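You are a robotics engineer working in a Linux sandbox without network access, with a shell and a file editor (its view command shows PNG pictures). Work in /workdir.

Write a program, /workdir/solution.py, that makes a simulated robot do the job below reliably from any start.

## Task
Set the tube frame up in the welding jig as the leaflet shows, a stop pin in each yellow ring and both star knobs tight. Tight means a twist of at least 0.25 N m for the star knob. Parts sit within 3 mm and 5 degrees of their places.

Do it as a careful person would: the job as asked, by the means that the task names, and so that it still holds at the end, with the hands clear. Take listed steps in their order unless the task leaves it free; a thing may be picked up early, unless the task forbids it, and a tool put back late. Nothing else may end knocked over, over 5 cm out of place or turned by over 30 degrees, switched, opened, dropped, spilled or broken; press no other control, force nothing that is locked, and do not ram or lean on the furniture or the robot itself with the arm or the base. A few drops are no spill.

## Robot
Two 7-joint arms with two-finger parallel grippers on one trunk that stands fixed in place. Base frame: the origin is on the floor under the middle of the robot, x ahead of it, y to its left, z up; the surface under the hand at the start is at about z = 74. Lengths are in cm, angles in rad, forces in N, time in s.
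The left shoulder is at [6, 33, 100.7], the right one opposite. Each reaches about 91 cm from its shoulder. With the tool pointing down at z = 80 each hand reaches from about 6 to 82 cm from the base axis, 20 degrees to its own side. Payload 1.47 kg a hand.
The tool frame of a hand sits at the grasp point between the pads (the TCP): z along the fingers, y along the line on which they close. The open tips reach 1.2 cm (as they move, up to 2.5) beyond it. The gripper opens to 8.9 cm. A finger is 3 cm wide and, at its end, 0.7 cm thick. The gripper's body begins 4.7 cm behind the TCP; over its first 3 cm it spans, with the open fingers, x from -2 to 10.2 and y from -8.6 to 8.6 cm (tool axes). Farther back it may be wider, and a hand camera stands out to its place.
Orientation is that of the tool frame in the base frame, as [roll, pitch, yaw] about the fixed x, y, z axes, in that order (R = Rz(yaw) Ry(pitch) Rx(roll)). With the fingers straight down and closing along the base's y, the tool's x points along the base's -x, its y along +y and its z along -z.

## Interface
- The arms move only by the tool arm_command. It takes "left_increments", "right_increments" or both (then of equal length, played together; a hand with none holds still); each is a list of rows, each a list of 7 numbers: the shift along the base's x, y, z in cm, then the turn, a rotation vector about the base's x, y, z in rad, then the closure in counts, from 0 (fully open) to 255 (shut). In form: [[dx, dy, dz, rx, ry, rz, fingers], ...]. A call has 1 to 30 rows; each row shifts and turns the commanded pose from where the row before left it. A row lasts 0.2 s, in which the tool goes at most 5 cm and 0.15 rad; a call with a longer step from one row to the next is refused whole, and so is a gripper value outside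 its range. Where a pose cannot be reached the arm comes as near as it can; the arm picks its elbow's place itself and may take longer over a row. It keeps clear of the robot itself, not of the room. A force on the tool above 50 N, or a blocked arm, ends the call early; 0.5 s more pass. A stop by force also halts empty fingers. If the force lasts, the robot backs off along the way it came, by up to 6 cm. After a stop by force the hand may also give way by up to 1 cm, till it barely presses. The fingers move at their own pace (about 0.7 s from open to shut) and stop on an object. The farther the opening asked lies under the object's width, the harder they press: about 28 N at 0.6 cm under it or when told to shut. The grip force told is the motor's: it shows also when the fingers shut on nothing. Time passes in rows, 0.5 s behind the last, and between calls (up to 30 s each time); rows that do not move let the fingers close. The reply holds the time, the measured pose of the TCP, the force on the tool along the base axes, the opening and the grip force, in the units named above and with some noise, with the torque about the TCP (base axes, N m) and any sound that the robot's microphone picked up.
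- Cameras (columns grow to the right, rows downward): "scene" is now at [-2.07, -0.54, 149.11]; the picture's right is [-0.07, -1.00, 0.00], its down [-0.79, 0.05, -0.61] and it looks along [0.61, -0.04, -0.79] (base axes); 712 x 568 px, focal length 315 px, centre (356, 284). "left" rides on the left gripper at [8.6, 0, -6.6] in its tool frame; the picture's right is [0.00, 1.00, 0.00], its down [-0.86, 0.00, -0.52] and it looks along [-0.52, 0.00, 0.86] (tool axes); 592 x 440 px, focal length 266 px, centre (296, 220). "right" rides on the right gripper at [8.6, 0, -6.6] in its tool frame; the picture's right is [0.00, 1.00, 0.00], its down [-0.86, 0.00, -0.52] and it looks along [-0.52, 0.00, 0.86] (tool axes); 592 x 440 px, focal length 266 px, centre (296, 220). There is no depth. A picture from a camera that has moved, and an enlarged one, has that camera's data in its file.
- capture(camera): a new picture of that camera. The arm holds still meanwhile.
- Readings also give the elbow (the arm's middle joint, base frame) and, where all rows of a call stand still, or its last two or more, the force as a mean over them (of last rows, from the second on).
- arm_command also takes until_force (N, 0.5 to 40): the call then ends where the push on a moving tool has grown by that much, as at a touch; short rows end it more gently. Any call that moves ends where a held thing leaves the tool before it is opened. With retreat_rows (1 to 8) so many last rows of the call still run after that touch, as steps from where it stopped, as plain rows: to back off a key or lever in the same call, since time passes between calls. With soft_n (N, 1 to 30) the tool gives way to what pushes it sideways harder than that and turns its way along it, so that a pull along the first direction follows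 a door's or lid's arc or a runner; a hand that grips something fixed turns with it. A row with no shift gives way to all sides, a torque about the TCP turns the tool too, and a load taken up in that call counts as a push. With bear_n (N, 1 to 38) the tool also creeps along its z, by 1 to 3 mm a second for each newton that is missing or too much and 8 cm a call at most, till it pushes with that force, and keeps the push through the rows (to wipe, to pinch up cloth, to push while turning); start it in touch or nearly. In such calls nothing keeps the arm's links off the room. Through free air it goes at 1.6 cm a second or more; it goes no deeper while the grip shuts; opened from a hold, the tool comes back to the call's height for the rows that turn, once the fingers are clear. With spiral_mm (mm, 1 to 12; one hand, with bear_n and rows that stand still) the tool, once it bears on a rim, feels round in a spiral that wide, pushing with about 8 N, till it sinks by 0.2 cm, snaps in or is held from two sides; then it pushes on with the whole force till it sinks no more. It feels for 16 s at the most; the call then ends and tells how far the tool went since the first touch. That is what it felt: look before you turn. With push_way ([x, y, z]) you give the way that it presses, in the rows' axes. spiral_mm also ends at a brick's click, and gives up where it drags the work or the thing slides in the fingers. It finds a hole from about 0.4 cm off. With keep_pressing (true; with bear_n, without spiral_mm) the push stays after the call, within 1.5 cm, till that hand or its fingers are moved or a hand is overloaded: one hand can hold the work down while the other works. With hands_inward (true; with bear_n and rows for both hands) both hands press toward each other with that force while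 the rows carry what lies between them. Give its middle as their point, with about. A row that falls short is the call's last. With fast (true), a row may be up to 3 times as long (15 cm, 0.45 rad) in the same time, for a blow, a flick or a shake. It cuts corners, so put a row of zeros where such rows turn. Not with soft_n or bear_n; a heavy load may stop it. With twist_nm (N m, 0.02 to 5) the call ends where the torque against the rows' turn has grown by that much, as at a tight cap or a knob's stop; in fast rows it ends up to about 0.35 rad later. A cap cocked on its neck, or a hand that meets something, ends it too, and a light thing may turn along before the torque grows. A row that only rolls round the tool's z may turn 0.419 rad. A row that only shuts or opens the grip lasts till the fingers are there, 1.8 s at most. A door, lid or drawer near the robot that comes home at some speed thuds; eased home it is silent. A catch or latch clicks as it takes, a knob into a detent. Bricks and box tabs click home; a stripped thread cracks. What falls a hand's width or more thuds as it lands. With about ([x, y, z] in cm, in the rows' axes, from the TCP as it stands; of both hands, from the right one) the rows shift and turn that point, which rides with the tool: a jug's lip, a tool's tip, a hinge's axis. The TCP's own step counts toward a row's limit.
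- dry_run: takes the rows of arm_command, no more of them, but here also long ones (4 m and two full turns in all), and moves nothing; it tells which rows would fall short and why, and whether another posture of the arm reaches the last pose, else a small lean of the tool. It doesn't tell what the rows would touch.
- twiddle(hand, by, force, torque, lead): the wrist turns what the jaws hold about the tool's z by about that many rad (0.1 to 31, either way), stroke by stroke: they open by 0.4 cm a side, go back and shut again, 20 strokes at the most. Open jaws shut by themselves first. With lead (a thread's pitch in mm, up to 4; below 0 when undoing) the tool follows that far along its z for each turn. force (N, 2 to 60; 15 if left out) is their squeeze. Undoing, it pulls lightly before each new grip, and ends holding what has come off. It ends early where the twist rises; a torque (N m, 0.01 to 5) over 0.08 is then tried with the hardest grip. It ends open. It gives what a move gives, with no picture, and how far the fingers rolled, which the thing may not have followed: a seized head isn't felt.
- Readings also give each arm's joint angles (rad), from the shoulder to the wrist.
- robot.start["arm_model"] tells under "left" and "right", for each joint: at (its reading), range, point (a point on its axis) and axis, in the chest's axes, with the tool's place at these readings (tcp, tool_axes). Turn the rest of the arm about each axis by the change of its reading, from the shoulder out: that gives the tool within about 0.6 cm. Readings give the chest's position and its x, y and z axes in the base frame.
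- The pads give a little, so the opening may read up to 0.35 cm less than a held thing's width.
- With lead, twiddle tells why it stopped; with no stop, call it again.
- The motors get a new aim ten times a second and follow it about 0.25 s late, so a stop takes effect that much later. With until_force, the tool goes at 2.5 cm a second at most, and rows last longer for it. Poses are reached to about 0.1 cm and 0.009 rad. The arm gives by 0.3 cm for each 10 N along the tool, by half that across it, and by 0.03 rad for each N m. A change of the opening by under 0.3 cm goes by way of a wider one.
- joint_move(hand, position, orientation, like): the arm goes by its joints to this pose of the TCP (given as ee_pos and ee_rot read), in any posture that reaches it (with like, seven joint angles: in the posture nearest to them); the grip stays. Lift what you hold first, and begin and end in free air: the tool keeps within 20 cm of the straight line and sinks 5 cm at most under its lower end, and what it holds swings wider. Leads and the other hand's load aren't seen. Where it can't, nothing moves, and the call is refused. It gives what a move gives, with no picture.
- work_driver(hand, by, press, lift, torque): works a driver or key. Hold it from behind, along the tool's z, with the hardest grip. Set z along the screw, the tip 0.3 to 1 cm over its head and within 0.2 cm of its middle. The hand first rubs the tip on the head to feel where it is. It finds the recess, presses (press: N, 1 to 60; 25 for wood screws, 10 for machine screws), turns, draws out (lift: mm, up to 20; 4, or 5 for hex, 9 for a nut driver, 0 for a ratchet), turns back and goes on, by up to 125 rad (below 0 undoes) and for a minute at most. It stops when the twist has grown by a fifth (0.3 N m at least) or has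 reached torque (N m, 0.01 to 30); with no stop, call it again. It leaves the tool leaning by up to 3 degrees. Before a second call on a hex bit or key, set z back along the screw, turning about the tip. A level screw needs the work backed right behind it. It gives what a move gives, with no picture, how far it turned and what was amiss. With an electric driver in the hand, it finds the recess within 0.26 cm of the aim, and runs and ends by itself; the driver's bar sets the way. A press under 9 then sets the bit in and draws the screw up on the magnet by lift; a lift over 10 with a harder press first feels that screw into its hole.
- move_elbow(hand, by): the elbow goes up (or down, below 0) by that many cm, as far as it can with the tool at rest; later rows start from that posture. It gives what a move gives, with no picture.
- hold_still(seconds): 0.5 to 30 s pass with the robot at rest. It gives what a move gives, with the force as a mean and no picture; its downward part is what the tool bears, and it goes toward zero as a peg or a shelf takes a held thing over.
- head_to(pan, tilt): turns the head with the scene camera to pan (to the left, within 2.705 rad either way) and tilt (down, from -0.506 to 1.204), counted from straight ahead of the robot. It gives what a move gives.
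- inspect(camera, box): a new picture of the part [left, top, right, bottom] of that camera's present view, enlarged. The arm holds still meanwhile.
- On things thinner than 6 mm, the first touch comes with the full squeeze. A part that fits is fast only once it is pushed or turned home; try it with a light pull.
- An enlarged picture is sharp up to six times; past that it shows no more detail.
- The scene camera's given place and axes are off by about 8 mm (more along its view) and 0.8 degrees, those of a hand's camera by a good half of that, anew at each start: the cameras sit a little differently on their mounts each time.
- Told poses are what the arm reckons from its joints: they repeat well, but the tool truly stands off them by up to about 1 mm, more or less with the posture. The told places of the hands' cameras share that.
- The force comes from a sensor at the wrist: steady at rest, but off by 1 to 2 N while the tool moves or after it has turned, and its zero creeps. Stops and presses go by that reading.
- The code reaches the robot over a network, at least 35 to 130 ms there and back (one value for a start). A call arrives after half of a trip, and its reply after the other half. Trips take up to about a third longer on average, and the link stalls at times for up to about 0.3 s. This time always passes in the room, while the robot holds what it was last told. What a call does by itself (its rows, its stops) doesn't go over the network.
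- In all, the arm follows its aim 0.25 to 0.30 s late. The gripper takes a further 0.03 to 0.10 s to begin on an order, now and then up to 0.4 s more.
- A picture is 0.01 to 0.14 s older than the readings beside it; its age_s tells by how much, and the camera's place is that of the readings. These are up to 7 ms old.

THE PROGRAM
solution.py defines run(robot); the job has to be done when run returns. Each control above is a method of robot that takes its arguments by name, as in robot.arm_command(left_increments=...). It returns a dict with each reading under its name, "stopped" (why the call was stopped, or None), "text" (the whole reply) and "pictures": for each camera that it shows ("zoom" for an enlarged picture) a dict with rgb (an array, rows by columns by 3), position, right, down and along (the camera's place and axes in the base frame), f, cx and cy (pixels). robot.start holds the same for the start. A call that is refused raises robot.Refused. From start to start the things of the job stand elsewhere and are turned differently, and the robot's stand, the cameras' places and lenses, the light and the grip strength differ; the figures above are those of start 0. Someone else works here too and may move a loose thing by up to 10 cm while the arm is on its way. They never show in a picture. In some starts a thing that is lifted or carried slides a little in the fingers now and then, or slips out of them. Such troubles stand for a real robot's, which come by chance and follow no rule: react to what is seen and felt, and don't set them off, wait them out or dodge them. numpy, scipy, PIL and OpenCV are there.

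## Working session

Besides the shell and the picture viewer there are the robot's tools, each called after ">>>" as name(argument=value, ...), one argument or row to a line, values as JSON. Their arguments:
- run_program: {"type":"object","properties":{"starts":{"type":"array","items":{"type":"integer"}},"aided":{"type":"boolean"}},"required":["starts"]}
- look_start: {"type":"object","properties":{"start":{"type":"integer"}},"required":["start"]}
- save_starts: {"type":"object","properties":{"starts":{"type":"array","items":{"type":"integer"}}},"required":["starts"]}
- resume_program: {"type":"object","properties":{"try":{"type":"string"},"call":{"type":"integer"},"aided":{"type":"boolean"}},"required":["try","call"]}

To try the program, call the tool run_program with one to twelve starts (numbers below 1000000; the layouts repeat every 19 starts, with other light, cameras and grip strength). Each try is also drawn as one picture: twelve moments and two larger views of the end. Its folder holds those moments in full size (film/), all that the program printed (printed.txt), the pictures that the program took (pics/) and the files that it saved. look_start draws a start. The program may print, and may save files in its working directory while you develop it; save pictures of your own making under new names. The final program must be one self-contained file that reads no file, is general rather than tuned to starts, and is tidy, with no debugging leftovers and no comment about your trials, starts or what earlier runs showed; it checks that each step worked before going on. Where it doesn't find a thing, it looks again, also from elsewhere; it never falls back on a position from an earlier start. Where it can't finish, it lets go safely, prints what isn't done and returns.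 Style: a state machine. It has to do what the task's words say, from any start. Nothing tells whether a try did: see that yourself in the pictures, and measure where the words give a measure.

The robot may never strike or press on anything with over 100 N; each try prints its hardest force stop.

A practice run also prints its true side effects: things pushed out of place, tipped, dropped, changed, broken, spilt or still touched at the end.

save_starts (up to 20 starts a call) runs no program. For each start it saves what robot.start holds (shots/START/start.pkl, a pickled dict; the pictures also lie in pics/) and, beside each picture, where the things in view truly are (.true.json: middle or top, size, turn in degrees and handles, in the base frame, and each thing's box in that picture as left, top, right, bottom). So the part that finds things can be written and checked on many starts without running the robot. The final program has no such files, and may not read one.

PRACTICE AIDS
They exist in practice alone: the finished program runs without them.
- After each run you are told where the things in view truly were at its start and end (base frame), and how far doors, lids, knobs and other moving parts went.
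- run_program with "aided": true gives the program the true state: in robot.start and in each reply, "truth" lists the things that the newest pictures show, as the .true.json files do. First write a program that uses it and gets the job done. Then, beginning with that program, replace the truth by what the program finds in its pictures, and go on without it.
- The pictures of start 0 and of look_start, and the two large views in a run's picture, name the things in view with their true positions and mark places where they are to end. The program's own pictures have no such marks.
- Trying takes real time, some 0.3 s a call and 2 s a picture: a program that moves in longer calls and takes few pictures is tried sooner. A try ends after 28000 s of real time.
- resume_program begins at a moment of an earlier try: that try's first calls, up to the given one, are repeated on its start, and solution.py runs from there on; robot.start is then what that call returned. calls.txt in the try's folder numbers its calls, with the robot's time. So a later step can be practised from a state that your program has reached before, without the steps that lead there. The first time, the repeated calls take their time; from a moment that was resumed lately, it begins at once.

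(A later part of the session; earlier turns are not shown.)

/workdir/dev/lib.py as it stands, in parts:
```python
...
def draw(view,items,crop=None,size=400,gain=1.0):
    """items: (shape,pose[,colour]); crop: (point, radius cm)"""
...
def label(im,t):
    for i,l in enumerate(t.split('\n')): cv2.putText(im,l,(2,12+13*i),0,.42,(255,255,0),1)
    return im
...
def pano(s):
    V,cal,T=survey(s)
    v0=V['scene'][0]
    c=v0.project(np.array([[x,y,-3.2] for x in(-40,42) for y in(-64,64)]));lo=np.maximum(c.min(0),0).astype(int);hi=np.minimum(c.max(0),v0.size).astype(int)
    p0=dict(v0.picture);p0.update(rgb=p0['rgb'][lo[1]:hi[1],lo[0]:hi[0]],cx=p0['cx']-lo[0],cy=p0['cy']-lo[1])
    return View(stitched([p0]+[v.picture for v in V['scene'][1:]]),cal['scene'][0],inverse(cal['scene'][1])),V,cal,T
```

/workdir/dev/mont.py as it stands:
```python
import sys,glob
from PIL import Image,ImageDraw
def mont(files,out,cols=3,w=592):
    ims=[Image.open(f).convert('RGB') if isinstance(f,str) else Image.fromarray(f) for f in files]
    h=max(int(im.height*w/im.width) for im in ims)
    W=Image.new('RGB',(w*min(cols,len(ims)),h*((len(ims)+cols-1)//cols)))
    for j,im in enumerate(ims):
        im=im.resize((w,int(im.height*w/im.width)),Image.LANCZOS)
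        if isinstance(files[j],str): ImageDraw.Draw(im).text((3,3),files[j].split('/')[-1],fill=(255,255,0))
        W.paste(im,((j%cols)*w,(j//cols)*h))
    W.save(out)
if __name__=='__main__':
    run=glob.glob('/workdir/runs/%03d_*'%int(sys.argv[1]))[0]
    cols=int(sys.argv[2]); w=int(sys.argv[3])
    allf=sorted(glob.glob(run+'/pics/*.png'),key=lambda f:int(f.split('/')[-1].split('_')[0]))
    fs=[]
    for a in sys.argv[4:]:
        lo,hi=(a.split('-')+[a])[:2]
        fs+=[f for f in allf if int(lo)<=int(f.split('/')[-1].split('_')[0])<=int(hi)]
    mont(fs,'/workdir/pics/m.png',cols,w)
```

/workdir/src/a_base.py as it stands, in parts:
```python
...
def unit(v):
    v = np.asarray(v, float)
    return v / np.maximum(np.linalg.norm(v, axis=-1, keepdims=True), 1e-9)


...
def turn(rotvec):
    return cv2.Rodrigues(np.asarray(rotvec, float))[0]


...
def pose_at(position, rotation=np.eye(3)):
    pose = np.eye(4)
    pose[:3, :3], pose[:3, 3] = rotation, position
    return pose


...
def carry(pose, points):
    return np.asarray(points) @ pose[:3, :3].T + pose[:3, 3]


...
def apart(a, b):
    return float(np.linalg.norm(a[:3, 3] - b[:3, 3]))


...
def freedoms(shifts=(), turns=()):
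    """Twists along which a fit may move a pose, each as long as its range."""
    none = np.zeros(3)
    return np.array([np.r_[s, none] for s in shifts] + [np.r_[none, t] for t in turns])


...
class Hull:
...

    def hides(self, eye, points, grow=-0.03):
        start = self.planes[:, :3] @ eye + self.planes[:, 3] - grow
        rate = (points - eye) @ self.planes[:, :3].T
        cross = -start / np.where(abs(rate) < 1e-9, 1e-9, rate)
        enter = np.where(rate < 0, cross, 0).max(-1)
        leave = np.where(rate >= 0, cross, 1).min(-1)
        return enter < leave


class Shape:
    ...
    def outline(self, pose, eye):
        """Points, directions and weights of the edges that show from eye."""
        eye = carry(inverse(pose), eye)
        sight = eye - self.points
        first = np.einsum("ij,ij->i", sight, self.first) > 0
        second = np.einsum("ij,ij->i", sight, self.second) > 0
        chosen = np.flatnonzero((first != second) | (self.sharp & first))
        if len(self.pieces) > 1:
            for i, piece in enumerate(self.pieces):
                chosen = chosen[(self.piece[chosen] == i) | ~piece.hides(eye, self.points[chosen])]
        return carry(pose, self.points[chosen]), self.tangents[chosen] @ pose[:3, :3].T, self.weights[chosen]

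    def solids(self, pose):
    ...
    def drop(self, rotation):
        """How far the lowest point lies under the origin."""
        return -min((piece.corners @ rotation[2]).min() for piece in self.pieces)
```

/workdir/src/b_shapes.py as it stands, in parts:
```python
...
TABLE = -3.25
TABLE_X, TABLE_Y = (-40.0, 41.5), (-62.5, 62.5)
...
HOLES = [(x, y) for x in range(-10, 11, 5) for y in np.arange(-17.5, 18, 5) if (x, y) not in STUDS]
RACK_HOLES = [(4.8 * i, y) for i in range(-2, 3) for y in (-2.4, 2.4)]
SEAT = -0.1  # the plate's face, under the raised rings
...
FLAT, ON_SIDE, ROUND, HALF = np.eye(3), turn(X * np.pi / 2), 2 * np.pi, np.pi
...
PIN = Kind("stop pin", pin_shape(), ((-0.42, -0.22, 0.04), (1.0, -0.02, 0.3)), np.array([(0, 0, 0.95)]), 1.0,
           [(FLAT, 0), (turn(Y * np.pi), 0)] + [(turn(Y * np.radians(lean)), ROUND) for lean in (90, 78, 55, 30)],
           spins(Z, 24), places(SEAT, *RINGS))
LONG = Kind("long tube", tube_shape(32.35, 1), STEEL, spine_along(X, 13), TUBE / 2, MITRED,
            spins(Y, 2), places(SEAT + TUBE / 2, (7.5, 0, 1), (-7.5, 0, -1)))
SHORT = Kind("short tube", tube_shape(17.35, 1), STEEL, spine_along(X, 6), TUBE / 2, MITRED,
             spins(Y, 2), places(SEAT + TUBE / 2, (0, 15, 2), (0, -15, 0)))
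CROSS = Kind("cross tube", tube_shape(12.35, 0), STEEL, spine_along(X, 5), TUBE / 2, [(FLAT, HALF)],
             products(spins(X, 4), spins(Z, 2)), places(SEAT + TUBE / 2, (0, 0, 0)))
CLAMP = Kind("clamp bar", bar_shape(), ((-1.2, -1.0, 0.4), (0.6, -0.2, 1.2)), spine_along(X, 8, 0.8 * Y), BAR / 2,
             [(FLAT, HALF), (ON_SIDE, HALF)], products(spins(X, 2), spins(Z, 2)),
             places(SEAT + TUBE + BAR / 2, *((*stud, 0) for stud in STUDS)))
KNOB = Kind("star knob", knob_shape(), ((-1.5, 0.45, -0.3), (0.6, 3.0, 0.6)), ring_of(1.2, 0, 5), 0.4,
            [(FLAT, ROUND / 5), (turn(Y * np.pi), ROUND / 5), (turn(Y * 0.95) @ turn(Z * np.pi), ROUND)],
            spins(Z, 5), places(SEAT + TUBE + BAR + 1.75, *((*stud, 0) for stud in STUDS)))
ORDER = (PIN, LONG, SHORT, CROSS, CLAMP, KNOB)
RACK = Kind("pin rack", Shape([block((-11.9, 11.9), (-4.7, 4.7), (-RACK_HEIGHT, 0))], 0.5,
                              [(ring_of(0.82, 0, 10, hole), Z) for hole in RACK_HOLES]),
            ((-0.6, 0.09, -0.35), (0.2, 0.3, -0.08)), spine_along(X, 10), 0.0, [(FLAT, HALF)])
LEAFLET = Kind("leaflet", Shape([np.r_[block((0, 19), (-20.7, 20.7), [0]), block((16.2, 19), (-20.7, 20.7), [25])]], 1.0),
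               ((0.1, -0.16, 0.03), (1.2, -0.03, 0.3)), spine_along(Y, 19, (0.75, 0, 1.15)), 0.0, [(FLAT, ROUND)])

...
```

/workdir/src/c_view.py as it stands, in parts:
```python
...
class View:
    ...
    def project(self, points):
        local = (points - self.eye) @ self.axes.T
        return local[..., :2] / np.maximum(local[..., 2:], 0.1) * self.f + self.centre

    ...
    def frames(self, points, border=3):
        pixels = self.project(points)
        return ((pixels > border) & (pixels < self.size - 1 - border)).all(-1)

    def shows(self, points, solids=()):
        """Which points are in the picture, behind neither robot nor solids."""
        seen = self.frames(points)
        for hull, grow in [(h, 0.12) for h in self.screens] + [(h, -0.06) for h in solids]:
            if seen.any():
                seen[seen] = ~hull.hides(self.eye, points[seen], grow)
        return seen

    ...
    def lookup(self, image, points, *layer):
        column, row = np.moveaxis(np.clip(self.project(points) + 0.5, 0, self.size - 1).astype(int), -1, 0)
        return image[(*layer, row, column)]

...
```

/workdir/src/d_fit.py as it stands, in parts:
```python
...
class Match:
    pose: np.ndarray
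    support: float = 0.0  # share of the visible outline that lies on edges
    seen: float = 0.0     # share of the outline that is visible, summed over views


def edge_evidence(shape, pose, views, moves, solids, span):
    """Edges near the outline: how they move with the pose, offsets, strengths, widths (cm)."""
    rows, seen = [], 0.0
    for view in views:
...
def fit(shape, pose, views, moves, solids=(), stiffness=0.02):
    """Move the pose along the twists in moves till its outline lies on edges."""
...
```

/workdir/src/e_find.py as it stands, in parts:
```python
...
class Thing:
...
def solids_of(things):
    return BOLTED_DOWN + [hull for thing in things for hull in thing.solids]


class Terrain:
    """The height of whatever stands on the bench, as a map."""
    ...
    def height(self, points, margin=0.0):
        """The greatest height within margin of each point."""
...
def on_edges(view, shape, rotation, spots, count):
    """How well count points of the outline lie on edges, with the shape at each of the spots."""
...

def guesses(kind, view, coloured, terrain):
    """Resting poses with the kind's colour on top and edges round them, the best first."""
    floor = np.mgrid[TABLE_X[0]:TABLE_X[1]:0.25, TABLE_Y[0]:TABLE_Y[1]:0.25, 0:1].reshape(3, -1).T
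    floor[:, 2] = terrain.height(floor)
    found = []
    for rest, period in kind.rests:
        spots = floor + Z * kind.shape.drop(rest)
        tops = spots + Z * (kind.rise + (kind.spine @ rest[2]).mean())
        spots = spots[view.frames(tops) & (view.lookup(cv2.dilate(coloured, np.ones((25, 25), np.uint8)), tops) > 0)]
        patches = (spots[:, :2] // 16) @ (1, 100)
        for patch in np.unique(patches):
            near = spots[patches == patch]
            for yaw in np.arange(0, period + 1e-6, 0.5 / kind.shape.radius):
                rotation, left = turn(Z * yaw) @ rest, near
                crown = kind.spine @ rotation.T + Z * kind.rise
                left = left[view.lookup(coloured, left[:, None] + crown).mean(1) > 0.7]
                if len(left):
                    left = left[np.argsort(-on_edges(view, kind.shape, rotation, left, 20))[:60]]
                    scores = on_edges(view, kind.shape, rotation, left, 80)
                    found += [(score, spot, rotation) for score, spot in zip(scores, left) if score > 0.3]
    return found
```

View /workdir/pics/m.png

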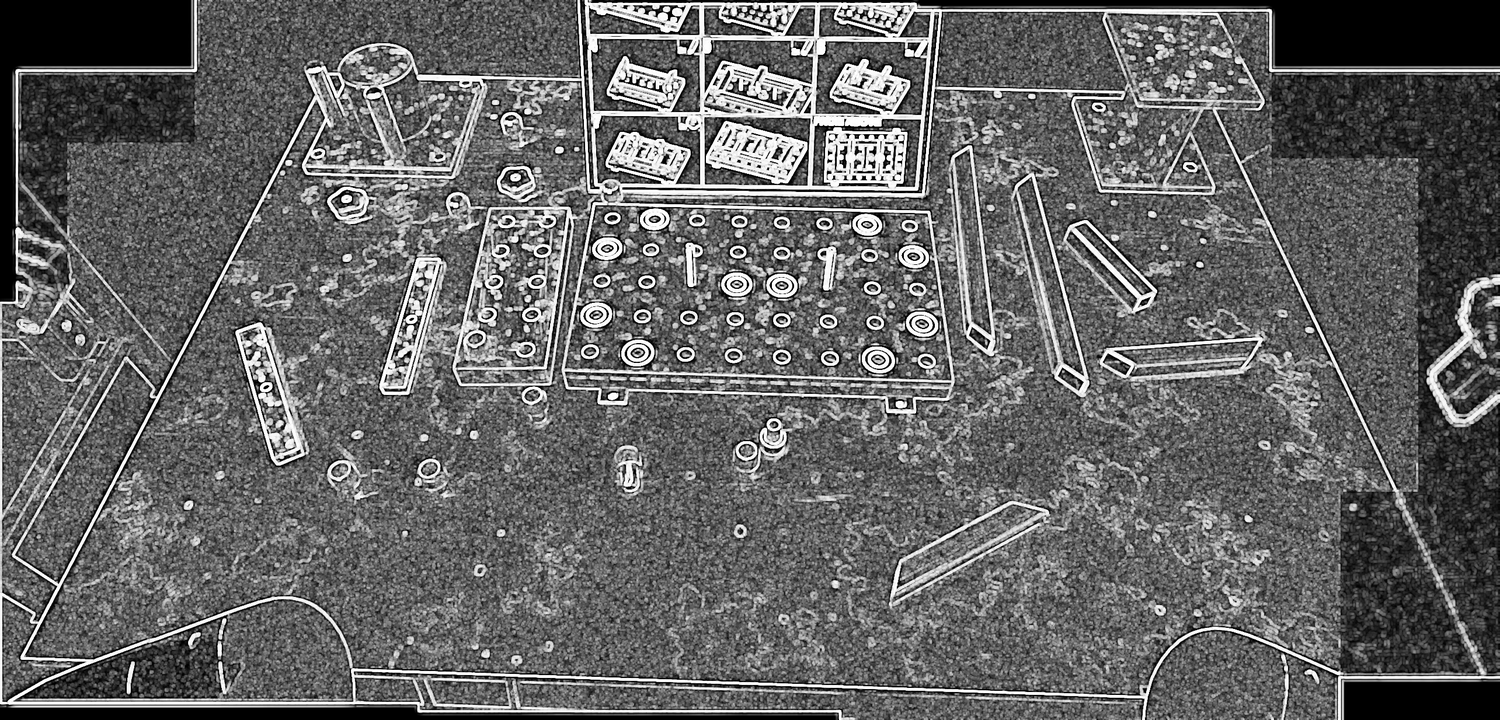

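```bash
cd /workdir && python3 - <<'E'
s=open('src/e_find.py').read()
s=s[:s.index('def guesses(')]+'''def lies_square(kind, pose):
    """Whether the thing rests on a flat face, so that only its place and yaw are open."""
    upright = abs(pose[2, :3]) > 0.9995
    return upright[2] if kind in (PIN, KNOB) else upright.any()


def resting_moves(kind, pose, span):
    spin = min(span / kind.shape.radius, 0.35)
    if lies_square(kind, pose):
        return freedoms([span * X, span * Y], [] if kind is PIN else [spin * Z])
    return free_moves(kind, pose, span)


def free_moves(kind, pose, span):
    spin = min(span / kind.shape.radius, 0.35)
    if kind in (PIN, KNOB):
        return freedoms(span * np.diag([1, 1, 0.6]), spin * pose[:3, :2 if kind is PIN else 3].T)
    return freedoms(span * np.diag([1, 1, 0.6]), pose[:3, :3].T * [[min(span / 3, 0.3)], [spin], [spin]])


def crown_of(kind, rotation):
    return kind.spine @ rotation.T + Z * kind.rise


class Search:
    """Finds things in one view; what has been found is not found again."""

    def __init__(self, view, wood, known):
        self.view, self.wood, self.things = view, wood, []
        self.unclaimed = np.ones(view.rgb.shape[:2], np.uint8)
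        for thing in known:
            self.claim(thing)

    def claim(self, thing):
        self.things.append(thing)
        for hull in thing.solids if thing.kind in ORDER else []:
            outline = cv2.convexHull(np.clip(self.view.project(hull.corners), -2e4, 2e4).astype(np.int32))
            cv2.fillConvexPoly(self.unclaimed, outline, 0)

    def find(self, kind, count):
        """The best matches of that kind, count at the most."""
        view, solids = self.view, solids_of(self.things)
        terrain = Terrain(solids)
        coloured = cv2.inRange(view.tones, self.wood + kind.colour[0], self.wood + kind.colour[1]) & self.unclaimed
        poses = list(itertools.islice(self.guesses(kind, coloured, terrain), 10 + 12 * count))
        if kind is PIN:
            holes = [(*hole, SEAT) for hole in HOLES]
            holes += [carry(t.pose, (*hole, 0)) for t in self.things if t.kind is RACK for hole in RACK_HOLES]
            poses += [pose_at(hole) for hole in holes if view.lookup(coloured, hole + crown_of(PIN, FLAT)).all()]
        matches = [fit(kind.shape, pose, [view], resting_moves(kind, pose, 0.4), solids) for pose in poses]
        found = []
        for match in sorted(matches, key=lambda match: -match.merit):
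            crown = match.pose[:3, 3] + crown_of(kind, match.pose[:3, :3])
            if len(found) < count and match.merit > 0.2 and view.lookup(self.unclaimed, crown).mean() > 0.6:
                found.append(Thing(kind, match.pose, match.merit))
                self.claim(found[-1])
        return found

    def guesses(self, kind, coloured, terrain):
        """Distinct resting poses with the kind's colour on top and edges round them, the best first."""
        floor = np.mgrid[TABLE_X[0]:TABLE_X[1] - 2:0.25, TABLE_Y[0]:TABLE_Y[1]:0.25, 0:1].reshape(3, -1).T
        floor[:, 2] = terrain.height(floor)
        floor = floor[(floor[:, 2] < 4) & (terrain.height(floor, 0.5) < floor[:, 2] + 0.5)]
        patchy = cv2.morphologyEx(coloured, cv2.MORPH_CLOSE, np.ones((21, 21), np.uint8))
        ranked = [(score, (index, int(yaw / 1.2)), pose) for index, (rest, period) in enumerate(kind.rests)
                  for score, yaw, pose in self.sweep(kind, rest, period, floor, coloured, patchy)]
        given = {}
        for _, family, pose in sorted(ranked, key=lambda entry: -entry[0]):
            core = carry(pose, 0.8 * kind.shape.points[::5])
            if (all(apart(pose, other) > 1.2 for other in given.setdefault(family, []))
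                    and np.mean(core[:, 2] < terrain.height(core) - 0.3) < 0.03):
                given[family].append(pose)
                yield pose

    def sweep(self, kind, rest, period, floor, coloured, patchy):
        view = self.view
        spots = floor + Z * kind.shape.drop(rest)
        tops = spots + Z * crown_of(kind, rest)[:, 2].mean()
        spots = spots[view.frames(tops) & (view.lookup(cv2.dilate(patchy, np.ones((15, 15), np.uint8)), tops) > 0)]
        patches = (spots[:, :2] // 16) @ (1, 100)
        for patch in np.unique(patches):
            near = spots[patches == patch]
            for yaw in np.arange(-period / 2, period / 2 + 1e-6, 0.5 / kind.shape.radius):
                rotation = turn(Z * yaw) @ rest
                crown = crown_of(kind, rotation)
                left = near[view.lookup(coloured, near + crown[0]) > 0]
                left = left[view.lookup(coloured, left[:, None] + crown).mean(1) > 0.7]
                if len(left):
                    left = left[np.argsort(-on_edges(view, kind.shape, rotation, left, 20))[:60]]
                    scores = on_edges(view, kind.shape, rotation, left, 80)
                    while scores.max() > 0.3:
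                        best = left[scores.argmax()]
                        yield scores.max(), yaw + np.pi, pose_at(best, rotation)
                        scores[np.linalg.norm(left - best, axis=1) < 1.0] = 0
'''
open('src/e_find.py','w').write(s)
s=open('src/d_fit.py').read()
s=s.replace('''summed over views
''','''summed over views

    @property
    def merit(self):
        return self.support * min(1.0, 0.55 + 0.75 * self.seen)
''')
open('src/d_fit.py','w').write(s)
s=open('src/b_shapes.py').read()
s=s.replace("(0.75, 0, 1.15)), 0.0, [(FLAT, ROUND)])","(0.75, 0, 1.15)), 0.0, [(FLAT, HALF / 3)])")
open('src/b_shapes.py','w').write(s)
s=open('src/a_base.py').read()
s=s.replace('''    def hides(self, eye, points, grow=-0.03):
''','''    def near_ray(self, eye, point, radius):
        """Whether the hull may come within radius of the line of sight."""
        middle, way = (self.low + self.high) / 2 - eye, point - eye
        miss = middle - way * np.clip(middle @ way / (way @ way), 0, 1)
        return miss @ miss < (radius + np.linalg.norm(self.high - self.low) / 2) ** 2

    def hides(self, eye, points, grow=-0.03):
''') if 0 else s
open('src/a_base.py','w').write(s)
E
cat > dev/t_find.py <<'E'
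from lib import *
cv2.setNumThreads(1)
for s in map(int,sys.argv[1:]):
    v,V,cal,T=pano(s);t0=time.time()
    wood=np.median(v.lookup(v.tones,np.mgrid[-32:-16:.5,-55:55:.5,TABLE:TABLE+1].reshape(3,-1).T),0)
    S=Search(v,wood,[]);txt='%d:'%s;out=[]
    for k,n in ((LEAFLET,1),(RACK,1),(KNOB,2),(CLAMP,2),(LONG,2),(SHORT,2),(CROSS,1),(PIN,12)):
        t1=time.time();F=S.find(k,n);txt+=' %s(%.0fs)'%(k.name[:5],time.time()-t1);out+=F[:10]
        for i,f in enumerate(F):
            txt+=' %s%.2f'%('|'*(i==10),f.support)
            if k in(PIN,LONG,SHORT,CLAMP):
                c=carry(f.pose,[0,0,-.1*(k is PIN)]);t=min((t for t in T if t['name'][:4]==k.name[:4]),key=lambda t:np.linalg.norm(t['p']-c));d=np.linalg.norm(t['p']-c);tl=np.degrees(np.arccos(np.clip(f.pose[2,2],-1,1)))
                if d>(1 if k is not PIN else .7) or abs(tl-t['tilt'])>10: txt+='[%s%.0f,%.0f,%.0f d%.1f T%d/%d]'%('!'*(i<10),*c,d,tl,t['tilt'])
    print(txt,'%.0fs'%(time.time()-t0),flush=True)
    pickle.dump([(t.kind.name,t.pose,t.support) for t in out],open(f'data/found{s}.pkl','wb'))
E
export OMP_NUM_THREADS=1 OPENBLAS_NUM_THREADS=1; (python3 dev/t_find.py 0 1 2 3 4 5 6 7 8 > /tmp/a.txt 2>&1 &  python3 dev/t_find.py 9 10 11 12 13 14 15 16 17 18 > /tmp/b.txt 2>&1; wait); cat /tmp/a.txt /tmp/b.txt
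```

```text
0: leafl(2s) 0.67 pin r(1s) 0.64 star (1s) 0.74 0.62 clamp(1s) 0.84 0.76 long (3s) 0.74 0.70 short(2s) 0.84 0.65 cross(0s) 0.67 stop (11s) 0.67 0.67 0.67 0.63 0.63 0.61 0.54 0.51 0.51[!28,26,-1 d1.1 T32/0] 0.49[!33,61,-2 d29.8 T52/0] |0.47[17,8,-2 d2.0 T48/0] 0.46[28,61,-2 d25.6 T52/0] 21s
1: leafl(2s) 0.64 pin r(1s) 0.67 star (1s) 0.76 0.69 clamp(1s) 0.85 0.85 long (3s) 0.80 0.78 short(2s) 0.74 0.73 cross(0s) 0.71 stop (13s) 0.72[!32,57,-1 d26.0 T90/0] 0.70[!34,58,-1 d28.0 T90/0] 0.69 0.66 0.66 0.62 0.58 0.57 0.56 0.55 |0.51 0.50[33,61,-2 d29.1 T53/0] 23s
2: leafl(2s) 0.65 pin r(1s) 0.65 star (1s) 0.69 0.68 clamp(1s) 0.88 0.77 long (3s) 0.81 0.78 short(2s) 0.78 0.74 cross(0s) 0.72 stop (12s) 0.72[!32,56,-1 d20.6 T89/0] 0.71 0.70[!34,58,-1 d23.2 T90/0] 0.70 0.70 0.70[!39,60,-2 d29.1 T89/0] 0.65 0.64[!39,60,-2 d29.2 T90/0] 0.63 0.59 |0.59 0.57 22s
3: leafl(2s) 0.66 pin r(1s) 0.64 star (1s) 0.67 0.66 clamp(1s) 0.73 0.66 long (3s) 0.71 0.70 short(3s) 0.73 0.67 cross(0s) 0.68 stop (14s) 0.68[!36,59,-1 d34.5 T90/78] 0.66 0.66[!39,61,-2 d38.0 T89/78] 0.66[!32,57,-1 d30.4 T90/78] 0.65 0.64 0.61 0.61 0.60[!34,60,-2 d34.2 T90/78] 0.59 |0.59 0.57 24s
4: leafl(2s) 0.62 pin r(1s) 0.66 star (1s) 0.67 0.65 clamp(1s) 0.83 0.77 long (4s) 0.79 0.78 short(3s) 0.83 0.77 cross(0s) 0.64 stop (15s) 0.72[!32,57,-1 d28.8 T90/0] 0.71[!34,58,-1 d30.8 T90/0] 0.71 0.69 0.65 0.63 0.61[!39,61,-2 d36.6 T89/0] 0.60 0.57 0.57 |0.55 0.50[33,61,-2 d32.2 T54/0] 26s
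5: leafl(2s) 0.67 pin r(1s) 0.68 star (1s) 0.67 0.65 clamp(1s) 0.78 0.73 long (4s) 0.79 0.78 short(2s) 0.75 0.70 cross(0s) 0.77 stop (15s) 0.70[!32,57,-1 d26.2 T90/0] 0.68 0.64 0.64 0.61 0.61 0.60[!30,22,-2 d5.1 T94/0] 0.60 0.57[!32,23,-2 d6.0 T94/0] 0.57 |0.56 0.55 26s
6: leafl(2s) 0.64 pin r(1s) 0.67 star (1s) 0.67 0.65 clamp(1s) 0.85 0.77 long (4s) 0.73 0.72 short(2s) 0.75 0.72 cross(0s) 0.75 stop (15s) 0.68[!32,57,-1 d24.5 T89/0] 0.65 0.65 0.65 0.65 0.62 0.58 0.56[!29,-22,-2 d26.5 T96/0] 0.55 0.53 |0.51[13,20,-2 d7.0 T78/0] 0.49[33,61,-2 d28.1 T52/0] 27s
7: leafl(2s) 0.65 pin r(1s) 0.70 star (1s) 0.67 0.66 clamp(1s) 0.87 0.84 long (3s) 0.72 0.71 short(2s) 0.70 0.70 cross(0s) 0.74 stop (15s) 0.76 0.73[!38,61,-2 d34.7 T89/0] 0.71 0.70[!39,61,-2 d36.2 T90/0] 0.70 0.68 0.67 0.67[!39,24,-2 d19.4 T94/0] 0.64 0.64[!35,23,-2 d15.8 T95/0] |0.62[32,57,-1 d27.8 T90/0] 0.61 25s
8: leafl(2s) 0.67 pin r(1s) 0.62 star (1s) 0.69 0.68 clamp(1s) 0.80 0.75 long (4s) 0.69 0.68 short(2s) 0.73 0.50[!-13,-47,-2 d2.3 T90/0] cross(0s) 0.77 stop (12s) 0.70 0.69[!39,60,-2 d35.7 T89/0] 0.63 0.62 0.59 0.58 0.57[!37,-26,-2 d52.2 T80/0] 0.57 0.55 0.55 |0.55[32,57,-1 d28.4 T90/0] 0.53 22s
9: leafl(2s) 0.68 pin r(1s) 0.71 star (1s) 0.76 0.65 clamp(1s) 0.83 0.75 long (3s) 0.78 0.77 short(2s) 0.76 0.72 cross(0s) 0.76 stop (11s) 0.70 0.68[!39,28,-2 d8.4 T95/0] 0.66 0.66 0.64 0.60 0.59 0.58 0.58[!36,-19,-2 d48.4 T94/0] 0.57[!32,-19,-2 d46.3 T95/0] |0.53 0.53 23s
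10: leafl(2s) 0.63 pin r(1s) 0.67 star (1s) 0.66 0.65 clamp(1s) 0.86 0.67 long (4s) 0.76 0.74 short(2s) 0.80 0.74 cross(0s) 0.74 stop (14s) 0.68[!39,61,-2 d31.1 T90/0] 0.67[!39,25,-2 d13.7 T95/0] 0.64 0.62[!33,24,-2 d10.1 T94/0] 0.62 0.60 0.58[!35,25,-2 d10.9 T94/0] 0.58 0.57 0.57[!39,-24,-2 d48.1 T95/0] |0.54 0.53[35,-22,-2 d45.1 T95/0] 25s
11: leafl(2s) 0.65 pin r(1s) 0.70 star (1s) 0.72 0.69 clamp(1s) 0.85 0.76 long (4s) 0.75 0.71 short(2s) 0.75 0.64 cross(0s) 0.74 stop (11s) 0.77[!38,60,-2 d33.6 T89/0] 0.73 0.68 0.67 0.66 0.65 0.63[!39,61,-2 d34.9 T88/0] 0.62 0.62 0.58 |0.56 0.55 23s
12: leafl(2s) 0.67 pin r(1s) 0.69 star (1s) 0.66 0.66 clamp(1s) 0.84 0.69 long (3s) 0.75 0.70 short(2s) 0.84 0.76 cross(0s) 0.71 stop (13s) 0.70[!38,60,-2 d29.3 T89/0] 0.68[!39,60,-2 d30.1 T90/0] 0.67 0.67[!32,57,-1 d22.3 T90/0] 0.65 0.64 0.63 0.59 0.58 0.56 |0.54 0.51 24s
13: leafl(2s) 0.66 pin r(1s) 0.62 star (1s) 0.69 0.66 clamp(1s) 0.83 0.75 long (3s) 0.70 0.68 short(2s) 0.67 0.65 cross(0s) 0.73 stop (12s) 0.69 0.69[!39,24,-2 d25.6 T95/0] 0.68[!39,61,-2 d27.4 T89/0] 0.65 0.64 0.64 0.62[!33,23,-2 d20.2 T95/0] 0.62 0.60[!34,23,-2 d21.4 T95/0] 0.59 |0.59[31,57,-1 d18.0 T90/0] 0.58[39,-24,-2 d41.8 T95/0] 22s
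14: leafl(2s) 0.66 pin r(1s) 0.70 star (1s) 0.64 0.59 clamp(1s) 0.85 0.83 long (3s) 0.80 0.75 short(2s) 0.78 0.72 cross(0s) 0.75 stop (16s) 0.68 0.65 0.62 0.60 0.59 0.55 0.54[!15,19,-1 d0.9 T28/0] 0.53 0.51[!-6,-26,0 d25.8 T69/0] 0.50 |0.48[2,37,-0 d10.9 T56/0] 0.48[-2,45,-0 d11.1 T56/0] 27s
15: leafl(2s) 0.66 pin r(1s) 0.67 star (1s) 0.69 0.65 clamp(1s) 0.84 0.83 long (4s) 0.79 0.77 short(3s) 0.89 0.81 cross(0s) 0.78 stop (15s) 0.67 0.67 0.66[!30,56,-1 d25.8 T90/0] 0.64 0.63 0.58 0.56 0.56 0.51[!11,40,-1 d1.0 T31/0] 0.51 |0.49 0.47[-1,-61,-2 d53.5 T54/0] 28s
16: leafl(2s) 0.58 pin r(1s) 0.69 star (1s) 0.73 0.70 clamp(1s) 0.87 0.84 long (3s) 0.81 0.79 short(2s) 0.82 0.80 cross(0s) 0.76 stop (16s) 0.69 0.67 0.64[!39,24,-2 d14.5 T94/0] 0.64 0.62 0.60 0.59[!28,22,-2 d9.5 T94/0] 0.59 0.59[!30,23,-2 d9.6 T94/0] 0.58 |0.58[34,23,-2 d11.4 T94/0] 0.55 27s
17: leafl(2s) 0.66 pin r(1s) 0.70 star (1s) 0.67 0.66 clamp(1s) 0.85 0.84 long (3s) 0.76 0.74 short(2s) 0.88 0.84 cross(0s) 0.76 stop (11s) 0.73 0.71[!38,60,-2 d27.6 T90/0] 0.68[!32,57,-1 d22.0 T90/0] 0.68 0.68 0.67 0.65[!32,57,-1 d22.7 T89/0] 0.64 0.64 0.62 |0.59 0.58 20s
18: leafl(2s) 0.62 pin r(1s) 0.68 star (1s) 0.72 0.66 clamp(1s) 0.80 0.75 long (3s) 0.70 0.68 short(2s) 0.71 0.69 cross(0s) 0.67 stop (11s) 0.68[!38,61,-2 d35.4 T90/0] 0.63 0.63 0.62 0.62 0.60 0.60[!39,24,-2 d10.7 T94/0] 0.57[!33,23,-2 d5.8 T94/0] 0.55[!34,23,-2 d6.8 T94/0] 0.54[!28,22,-2 d4.6 T94/0] |0.53 0.52 21s
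```

```bash
cd /workdir && python3 - <<'E'
s=open('src/e_find.py').read()
s=s.replace('''        poses = list(itertools.islice(self.guesses(kind, coloured, terrain), 10 + 12 * count))
''','''        poses = list(itertools.islice(self.guesses(kind, coloured, terrain, solids), 10 + 14 * count))
''')
s=s.replace('''        for match in sorted(matches, key=lambda match: -match.merit):
            crown = match.pose[:3, 3] + crown_of(kind, match.pose[:3, :3])
            if len(found) < count and match.merit > 0.2 and view.lookup(self.unclaimed, crown).mean() > 0.6:
                found.append(Thing(kind, match.pose, match.merit))
''','''        for match in sorted(matches, key=lambda match: -merit(kind, match)):
            crown = match.pose[:3, 3] + crown_of(kind, match.pose[:3, :3])
            if len(found) < count and merit(kind, match) > 0.2 and view.lookup(self.unclaimed, crown).mean() > 0.6:
                found.append(Thing(kind, match.pose, merit(kind, match)))
''')
s=s.replace('''def crown_of(''','''def merit(kind, match):
    """A match's support, less for a pose that is half hidden or had more ways to fit."""
    return match.support * min(1.0, 0.55 + 0.75 * match.seen) - (0 if lies_square(kind, match.pose) else 0.05)


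def can_rest(kind, pose, terrain):
    """Whether the pose is clear of other things and, if it leans, has one to lean on."""
    core = carry(pose, 0.8 * kind.shape.points[::5])
    leaning = kind is PIN and 0.35 < pose[2, 2] < 0.99
    propped = terrain.height(carry(pose, kind.spine[0]), 1.5) > core[:, 2].min() + 0.6
    return np.mean(core[:, 2] < terrain.height(core) - 0.3) < 0.03 and (propped or not leaning)


def crown_of(''')
a=s.index('    def guesses(');b=s.index('        patches =')
s=s[:a]+'''    def guesses(self, kind, coloured, terrain, solids):
        """Distinct resting poses with the kind's colour on top and edges round them, the best first."""
        floor = np.mgrid[TABLE_X[0]:TABLE_X[1] - 2:0.25, TABLE_Y[0]:TABLE_Y[1]:0.25, 0:1].reshape(3, -1).T
        floor[:, 2] = terrain.height(floor)
        floor = floor[(floor[:, 2] < 4) & (terrain.height(floor, 0.5) < floor[:, 2] + 0.5)]
        nearby = cv2.dilate(coloured, np.ones((25, 25), np.uint8))
        ranked = []
        for index, (rest, period) in enumerate(kind.rests):
            spots = floor + Z * kind.shape.drop(rest)
            top = Z * crown_of(kind, rest)[:, 2].mean()
            spots = spots[self.view.lookup(nearby, spots + top) > 0]
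            spots = spots[self.view.shows(spots + top, solids)]
            ranked += [(score, (index, yaw // 1.2), pose) for score, yaw, pose in self.sweep(kind, rest, period, spots, coloured)]
        given = {}
        for _, family, pose in sorted(ranked, key=lambda entry: -entry[0]):
            if all(apart(pose, other) > 1.2 for other in given.setdefault(family, [])) and can_rest(kind, pose, terrain):
                given[family].append(pose)
                yield pose

    def sweep(self, kind, rest, period, spots, coloured):
        view = self.view
'''+s[b:].replace('yaw + np.pi,','yaw,')
open('src/e_find.py','w').write(s)
s=open('src/d_fit.py').read()
s=s.replace('''
    @property
    def merit(self):
        return self.support * min(1.0, 0.55 + 0.75 * self.seen)
''','')
open('src/d_fit.py','w').write(s)
s=open('dev/t_find.py').read()
s=s.replace("    print(txt,","    txt=txt[:3]+txt[txt.index(' stop'):]+' MISSED '+str([(t['p'].round(1).tolist(),t['tilt']) for t in T if t['name']=='stop pin' and min(np.linalg.norm(f.pose[:3,3]-t['p']) for f in F)>1.5])\n    print(txt,")
open('dev/t_find.py','w').write(s)
E
cat > dev/par.sh <<'E'
export OMP_NUM_THREADS=1 OPENBLAS_NUM_THREADS=1; (python3 $1 0 1 2 3 4 5 6 7 8 > /tmp/a.txt 2>&1 &  python3 $1 9 10 11 12 13 14 15 16 17 18 > /tmp/b.txt 2>&1; wait); cat /tmp/a.txt /tmp/b.txt
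E
bash dev/par.sh dev/t_find.py
```

```text
0:  stop (17s) 0.67 0.67 0.67 0.63[!39,61,-2 d34.9 T90/0] 0.63 0.61 0.58[!39,23,-2 d11.9 T93/0] 0.58 0.56[!38,-25,-2 d40.7 T97/0] 0.54 |0.53[34,22,-2 d7.8 T93/0] 0.51 MISSED [([27.1, 25.6, -1.2], 0), ([14.6, 7.6, -1.2], 0)] 31s
1:  stop (15s) 0.69 0.67[!32,57,-1 d26.0 T90/0] 0.66 0.66 0.65[!34,58,-1 d28.0 T90/0] 0.65[!38,60,-2 d32.5 T90/0] 0.62 0.58 0.57 0.56 |0.55 0.54[30,22,-2 d7.9 T94/0] MISSED [([15.9, 21.0, -1.2], 0), ([10.7, 41.7, -1.2], 0)] 28s
2:  stop (16s) 0.71 0.70 0.67[!31,56,-1 d20.4 T89/0] 0.65 0.65 0.65[!34,58,-1 d23.2 T90/0] 0.63 0.61[!35,58,-1 d24.8 T89/0] 0.59[!39,60,-2 d28.5 T89/0] 0.59[!39,60,-2 d29.2 T90/0] |0.59 0.59 MISSED [([6.1, 53.8, -1.2], 0), ([13.9, 8.7, -1.2], 0), ([14.8, 22.5, -1.2], 0)] 27s
3:  stop (14s) 0.66 0.65 0.64 0.63[!36,59,-1 d34.5 T90/78] 0.61 0.61 0.61[!39,61,-2 d38.0 T89/78] 0.61[!32,57,-1 d30.4 T90/78] 0.59 0.57 |0.56 0.55[34,60,-2 d34.2 T90/78] MISSED [([13.2, 32.8, -2.2], 78), ([14.3, 1.1, -1.2], 0)] 24s
4:  stop (15s) 0.71 0.69 0.67[!32,57,-1 d28.8 T90/0] 0.66[!34,58,-1 d30.7 T90/0] 0.66[!38,60,-2 d36.2 T90/0] 0.66[!39,23,-2 d22.8 T93/0] 0.65 0.63 0.60 0.57 |0.57 0.56[39,61,-2 d36.6 T89/0] MISSED [([12.2, 23.2, -2.0], 90), ([-4.2, 22.3, -2.0], 90), ([7.8, 41.2, -1.2], 0)] 26s
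5:  stop (14s) 0.68 0.68[!38,60,-2 d33.5 T90/0] 0.65[!32,57,-1 d26.2 T90/0] 0.64 0.64 0.61 0.61 0.61[!39,61,-2 d34.3 T89/0] 0.60 0.57 |0.56 0.55[30,22,-2 d5.0 T94/0] MISSED [([-7.1, 22.3, -2.0], 90), ([7.5, 47.3, -1.2], 0)] 26s
6:  stop (16s) 0.67[!34,58,-1 d26.4 T90/0] 0.65 0.65 0.65 0.65 0.63[!39,61,-2 d30.6 T90/0] 0.62 0.58[!35,23,-2 d11.9 T94/0] 0.58 0.55 |0.53[30,56,-1 d22.9 T89/0] 0.53[39,-25,-2 d34.8 T96/0] MISSED [([14.2, -0.1, -1.2], 0), ([28.0, 32.4, -1.2], 0), ([11.8, 42.7, -1.2], 0)] 26s
7:  stop (15s) 0.76 0.71[!37,60,-2 d33.4 T90/0] 0.71 0.70 0.68[!38,61,-2 d35.0 T90/0] 0.68 0.67 0.65[!39,61,-2 d36.2 T90/0] 0.64 0.62[!39,24,-2 d19.4 T94/0] |0.61 0.61 MISSED [([14.1, 9.2, -1.2], 0), ([20.2, 29.6, -1.2], 0)] 27s
8:  stop (15s) 0.70 0.65[!32,57,-1 d28.4 T90/0] 0.63[!34,57,-1 d30.4 T90/0] 0.63 0.61[!36,58,-1 d33.0 T89/0] 0.61[!39,60,-2 d35.9 T90/0] 0.59 0.58 0.57 0.57 |0.56[39,60,-2 d36.3 T89/0] 0.55 MISSED [([-11.6, 22.8, -2.0], 90), ([8.3, 22.3, -2.0], 90), ([26.0, 25.6, -1.2], 0)] 26s
9:  stop (15s) 0.70 0.66 0.66 0.64 0.63[!39,61,-2 d30.4 T90/0] 0.60 0.59 0.58 0.55[!39,-20,-2 d50.3 T94/0] 0.55[!39,-20,-2 d51.2 T94/0] |0.53 0.53 MISSED [([31.3, 32.2, -1.2], 0)] 28s
10: stop (16s) 0.70[!38,61,-2 d29.9 T89/0] 0.64 0.63[!39,61,-2 d31.1 T90/0] 0.62[!39,25,-2 d13.7 T95/0] 0.62 0.60 0.58 0.57[!33,24,-2 d10.2 T94/0] 0.57 0.57[!30,24,-2 d9.2 T94/0] |0.54 0.53[35,25,-2 d10.9 T94/0] MISSED [([-10.0, 29.1, -0.5], 0), ([-22.8, 12.3, -2.0], 90), ([14.8, 18.2, -1.2], 0), ([27.2, 32.6, -1.2], 0)] 28s
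11: stop (17s) 0.73 0.68 0.67 0.66 0.65 0.62 0.62 0.58[!39,60,-2 d34.8 T90/0] 0.58[!39,61,-2 d34.9 T88/0] 0.55 |0.53 0.51[30,58,-1 d28.1 T90/0] MISSED [([12.4, 35.6, -2.2], 78)] 32s
12: stop (13s) 0.71[!38,60,-2 d28.6 T89/0] 0.67 0.66[!31,56,-1 d21.4 T89/0] 0.65[!38,60,-2 d29.3 T89/0] 0.65 0.64 0.63 0.63[!39,60,-2 d30.1 T90/0] 0.60[!34,27,-2 d18.8 T93/0] 0.59[!36,27,-2 d20.7 T93/0] |0.59 0.59[38,28,-2 d22.4 T93/0] MISSED [([-19.9, 45.2, -1.2], 0), ([-18.8, 32.3, -1.2], 0), ([15.1, 42.4, -1.2], 0), ([8.7, 41.2, -1.2], 0), ([15.6, 31.3, -1.2], 0)] 25s
13: stop (13s) 0.69 0.68[!38,61,-2 d25.9 T90/0] 0.65 0.65[!32,57,-1 d19.6 T89/0] 0.64 0.64[!39,61,-2 d27.1 T90/0] 0.64 0.64[!39,24,-2 d25.6 T95/0] 0.63[!39,61,-2 d27.4 T89/0] 0.62 |0.59 0.57 MISSED [([3.3, 48.4, -1.2], 0), ([16.6, 11.1, -1.2], 0), ([15.9, 47.0, -1.2], 0)] 23s
14: stop (13s) 0.70[!37,60,-2 d24.2 T90/0] 0.68 0.65 0.65[!38,61,-2 d26.1 T89/0] 0.65[!32,58,-1 d19.2 T89/0] 0.63[!39,61,-2 d26.7 T89/0] 0.62 0.60 0.59 0.59[!39,19,-2 d20.1 T94/0] |0.55 0.53 MISSED [([15.4, 42.8, -1.2], 0), ([14.1, 19.0, -1.2], 0), ([10.4, 44.4, -1.2], 0)] 25s
15: stop (15s) 0.68[!37,61,-2 d34.4 T89/0] 0.67 0.67 0.65[!38,62,-2 d35.8 T89/0] 0.64 0.63 0.61[!30,56,-1 d25.8 T90/0] 0.58 0.57[!39,-23,-2 d30.1 T92/0] 0.56 |0.56 0.51 MISSED [([15.9, 6.8, -1.2], 0), ([7.2, 22.3, -1.8], 62)] 25s
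16: stop (15s) 0.70[!38,61,-2 d31.3 T89/0] 0.69 0.67 0.65[!32,58,-1 d26.6 T89/0] 0.65[!39,61,-2 d32.3 T89/0] 0.64[!39,61,-2 d32.5 T90/0] 0.64 0.62 0.60 0.59 |0.59[39,24,-2 d14.5 T94/0] 0.58 MISSED [([8.3, 38.2, -1.2], 0), ([3.1, 50.3, -1.2], 0), ([26.4, 31.6, -1.2], 0)] 25s
17: stop (13s) 0.73 0.68 0.68 0.67 0.66[!38,60,-2 d27.6 T90/0] 0.65[!39,24,-2 d18.2 T93/0] 0.64 0.64 0.63[!32,57,-1 d22.0 T90/0] 0.63[!39,61,-2 d28.7 T90/0] |0.62 0.59 MISSED [([25.2, 35.9, -1.2], 0), ([-18.2, 31.9, -1.2], 0)] 23s
18: stop (13s) 0.63[!32,58,-1 d30.5 T89/0] 0.63 0.63[!34,58,-1 d32.0 T89/0] 0.63[!39,24,-2 d10.7 T94/0] 0.63[!38,61,-2 d35.4 T90/0] 0.63 0.62 0.62 0.60 0.59[!33,23,-2 d5.7 T94/0] |0.57[34,23,-2 d6.7 T94/0] 0.56[39,61,-2 d36.1 T90/0] MISSED [([-17.7, 28.9, -1.2], 0), ([-15.4, 4.9, -2.2], 78), ([13.8, 13.8, -0.8], 0), ([23.7, 28.3, -1.2], 0), ([28.5, 26.9, -1.2], 0)] 24s
```

```bash
cd /workdir && cat > dev/t.py <<'E'
from lib import *
ims=[]
for s in (0,18):
    v,V,cal,T=pano(s)
    for n,P,sup in pickle.load(open(f'data/found{s}.pkl','rb')):
        if n=='stop pin' and P[0,3]>30: ims.append(label(draw(v,[(PIN.shape,P)],(P[:3,3],4),250),'%.2f %s'%(sup,P[:3,3])))
mont(ims,'pics/m.png',4,250)
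E
python3 dev/t.py
```

```text
(no output)
```

View /workdir/pics/m.png

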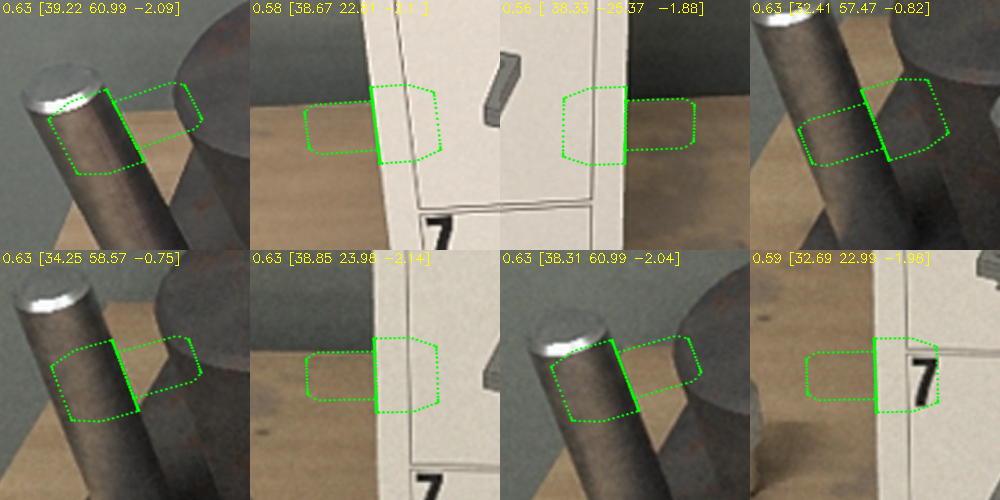

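```bash
cd /workdir && python3 - <<'E'
s=open('src/a_base.py').read()
s=s.replace('''        return carry(pose, self.points[chosen]), self.tangents[chosen] @ pose[:3, :3].T, self.weights[chosen]
''','''        tangents = self.tangents[chosen]
        shortening = np.sqrt(1.001 - np.einsum("ij,ij->i", tangents, unit(sight[chosen])) ** 2)
        return carry(pose, self.points[chosen]), tangents @ pose[:3, :3].T, self.weights[chosen] * shortening
''')
open('src/a_base.py','w').write(s)
s=open('src/c_view.py').read()
s=s.replace('''        for hull, grow in [(h, 0.12) for h in self.screens] + [(h, -0.06) for h in solids]:
            if seen.any():
                seen[seen] = ~hull.hides(self.eye, points[seen], grow)
        return seen''','''        points = points + 0.4 * unit(self.eye - points)
        low, high = np.vstack([points, self.eye]).min(0), np.vstack([points, self.eye]).max(0)
        for hull in [*self.screens, *solids]:
            if seen.any() and (hull.low < high).all() and (hull.high > low).all():
                seen[seen] = ~hull.hides(self.eye, points[seen], 0.12)
        return seen''')
open('src/c_view.py','w').write(s)
s=open('src/e_find.py').read()
s=s.replace("if len(found) < count and merit(kind, match) > 0.2 and view.lookup(self.unclaimed, crown).mean() > 0.6:","in_sight = view.lookup(self.unclaimed, crown) & view.shows(crown, solids)\n            if len(found) < count and merit(kind, match) > 0.2 and in_sight.mean() > 0.6:")
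open('src/e_find.py','w').write(s)
E
bash dev/par.sh dev/t_find.py
```

```text
0:  stop (13s) 0.70 0.68 0.68 0.66 0.65 0.59 0.54 0.52 0.51 0.42 |0.36[39,60,-1 d33.8 T34/0] 0.33[21,6,-2 d6.5 T90/0] MISSED [] 23s
1:  stop (14s) 0.71 0.69 0.68 0.64 0.57 0.57 0.57 0.56 0.52 0.51 |0.40[38,60,-1 d31.8 T35/0] 0.40[21,-9,-2 d30.3 T89/0] MISSED [] 24s
2:  stop (12s) 0.73 0.70 0.66 0.66 0.65 0.60 0.60 0.58 0.57 0.56 |0.40[-12,-19,1 d8.9 T67/0] 0.36[-13,-50,0 d37.6 T82/0] MISSED [] 20s
3:  stop (13s) 0.67 0.67 0.66 0.64 0.62 0.62 0.59 0.59 0.55 0.51 |0.41[-4,48,-1 d18.6 T77/0] 0.40[38,59,-1 d36.6 T34/78] MISSED [] 24s
4:  stop (11s) 0.73 0.69 0.68 0.64 0.60 0.58 0.57 0.55 0.50 0.42 |0.38[-5,-24,0 d45.3 T72/0] 0.35[-15,-23,0 d39.8 T72/0] MISSED [] 22s
5:  stop (15s) 0.69 0.65 0.64 0.64 0.63 0.61 0.57 0.57 0.55 0.44 |0.41[-11,-24,0 d33.2 T69/0] 0.38[21,-9,-2 d33.6 T91/0] MISSED [] 24s
6:  stop (11s) 0.68 0.68 0.68 0.67 0.65 0.59 0.56 0.53 0.53 0.48 |0.48[39,-25,-2 d34.8 T96/0] 0.45[33,-23,-2 d29.3 T83/0] MISSED [] 22s
7:  stop (12s) 0.77 0.73 0.71 0.69 0.69 0.65 0.64 0.63[!38,61,-2 d34.6 T89/0] 0.63 0.59 |0.57 0.43[34,-22,-2 d37.6 T84/0] MISSED [] 20s
8:  stop (12s) 0.70 0.63 0.60 0.59 0.58 0.58 0.58[!36,58,-1 d32.7 T90/0] 0.56 0.55 0.55[!39,60,-2 d36.3 T89/0] |0.54 0.48[35,-25,-2 d51.6 T81/0] MISSED [([-11.6, 22.8, -2.0], 90)] 22s
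9:  stop (15s) 0.72 0.69 0.66 0.65 0.62 0.60 0.59 0.55 0.54 0.52 |0.38[21,-6,-2 d29.4 T90/0] 0.37[21,-15,-2 d38.6 T84/0] MISSED [] 26s
10: stop (14s) 0.66 0.64 0.62 0.61 0.60 0.55 0.54 0.53 0.53 0.48[!39,-24,-2 d48.1 T95/0] |0.48 0.38[-16,51,-1 d15.5 T76/0] MISSED [] 26s
11: stop (11s) 0.74 0.70 0.69 0.68 0.66 0.63 0.62 0.61 0.55 0.55 |0.39[20,-5,-2 d23.2 T88/90] 0.36[19,-15,-2 d32.5 T83/90] MISSED [] 24s
12: stop (15s) 0.68 0.67 0.66 0.65 0.62 0.61 0.56 0.55 0.53 0.48 |0.37[19,18,-2 d13.6 T44/0] 0.35[-10,33,1 d9.4 T70/0] MISSED [] 26s
13: stop (14s) 0.69 0.67 0.67 0.66 0.63 0.59 0.59 0.58[!39,61,-2 d27.2 T89/0] 0.54 0.54 |0.51 0.41[34,-22,-2 d37.4 T84/0] MISSED [] 22s
14: stop (11s) 0.70 0.69 0.64 0.61 0.61 0.55 0.54 0.53 0.52 0.48 |0.44[39,62,-2 d27.4 T89/0] 0.38[-6,-26,0 d25.8 T69/0] MISSED [] 21s
15: stop (13s) 0.70 0.68 0.68 0.65 0.59 0.59 0.57 0.53 0.52 0.47 |0.29[20,-19,-2 d15.9 T87/0] 0.29[20,-9,-2 d7.0 T85/0] MISSED [] 22s
16: stop (16s) 0.71 0.69 0.68[!38,61,-2 d31.1 T89/0] 0.68 0.64 0.64 0.60 0.59 0.56 0.55 |0.55 0.41[-5,-25,0 d32.7 T69/0] MISSED [] 27s
17: stop (14s) 0.74 0.71 0.69 0.69 0.67 0.67 0.64 0.63 0.61 0.58 |0.37[22,-9,-2 d31.9 T91/0] 0.36[22,-18,-2 d40.6 T82/0] MISSED [] 25s
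18: stop (12s) 0.66 0.64 0.63 0.62 0.61 0.55 0.53 0.53 0.51 0.50[!39,24,-2 d10.7 T94/0] |0.47 0.45[33,23,-2 d5.8 T94/0] MISSED [] 22s
```

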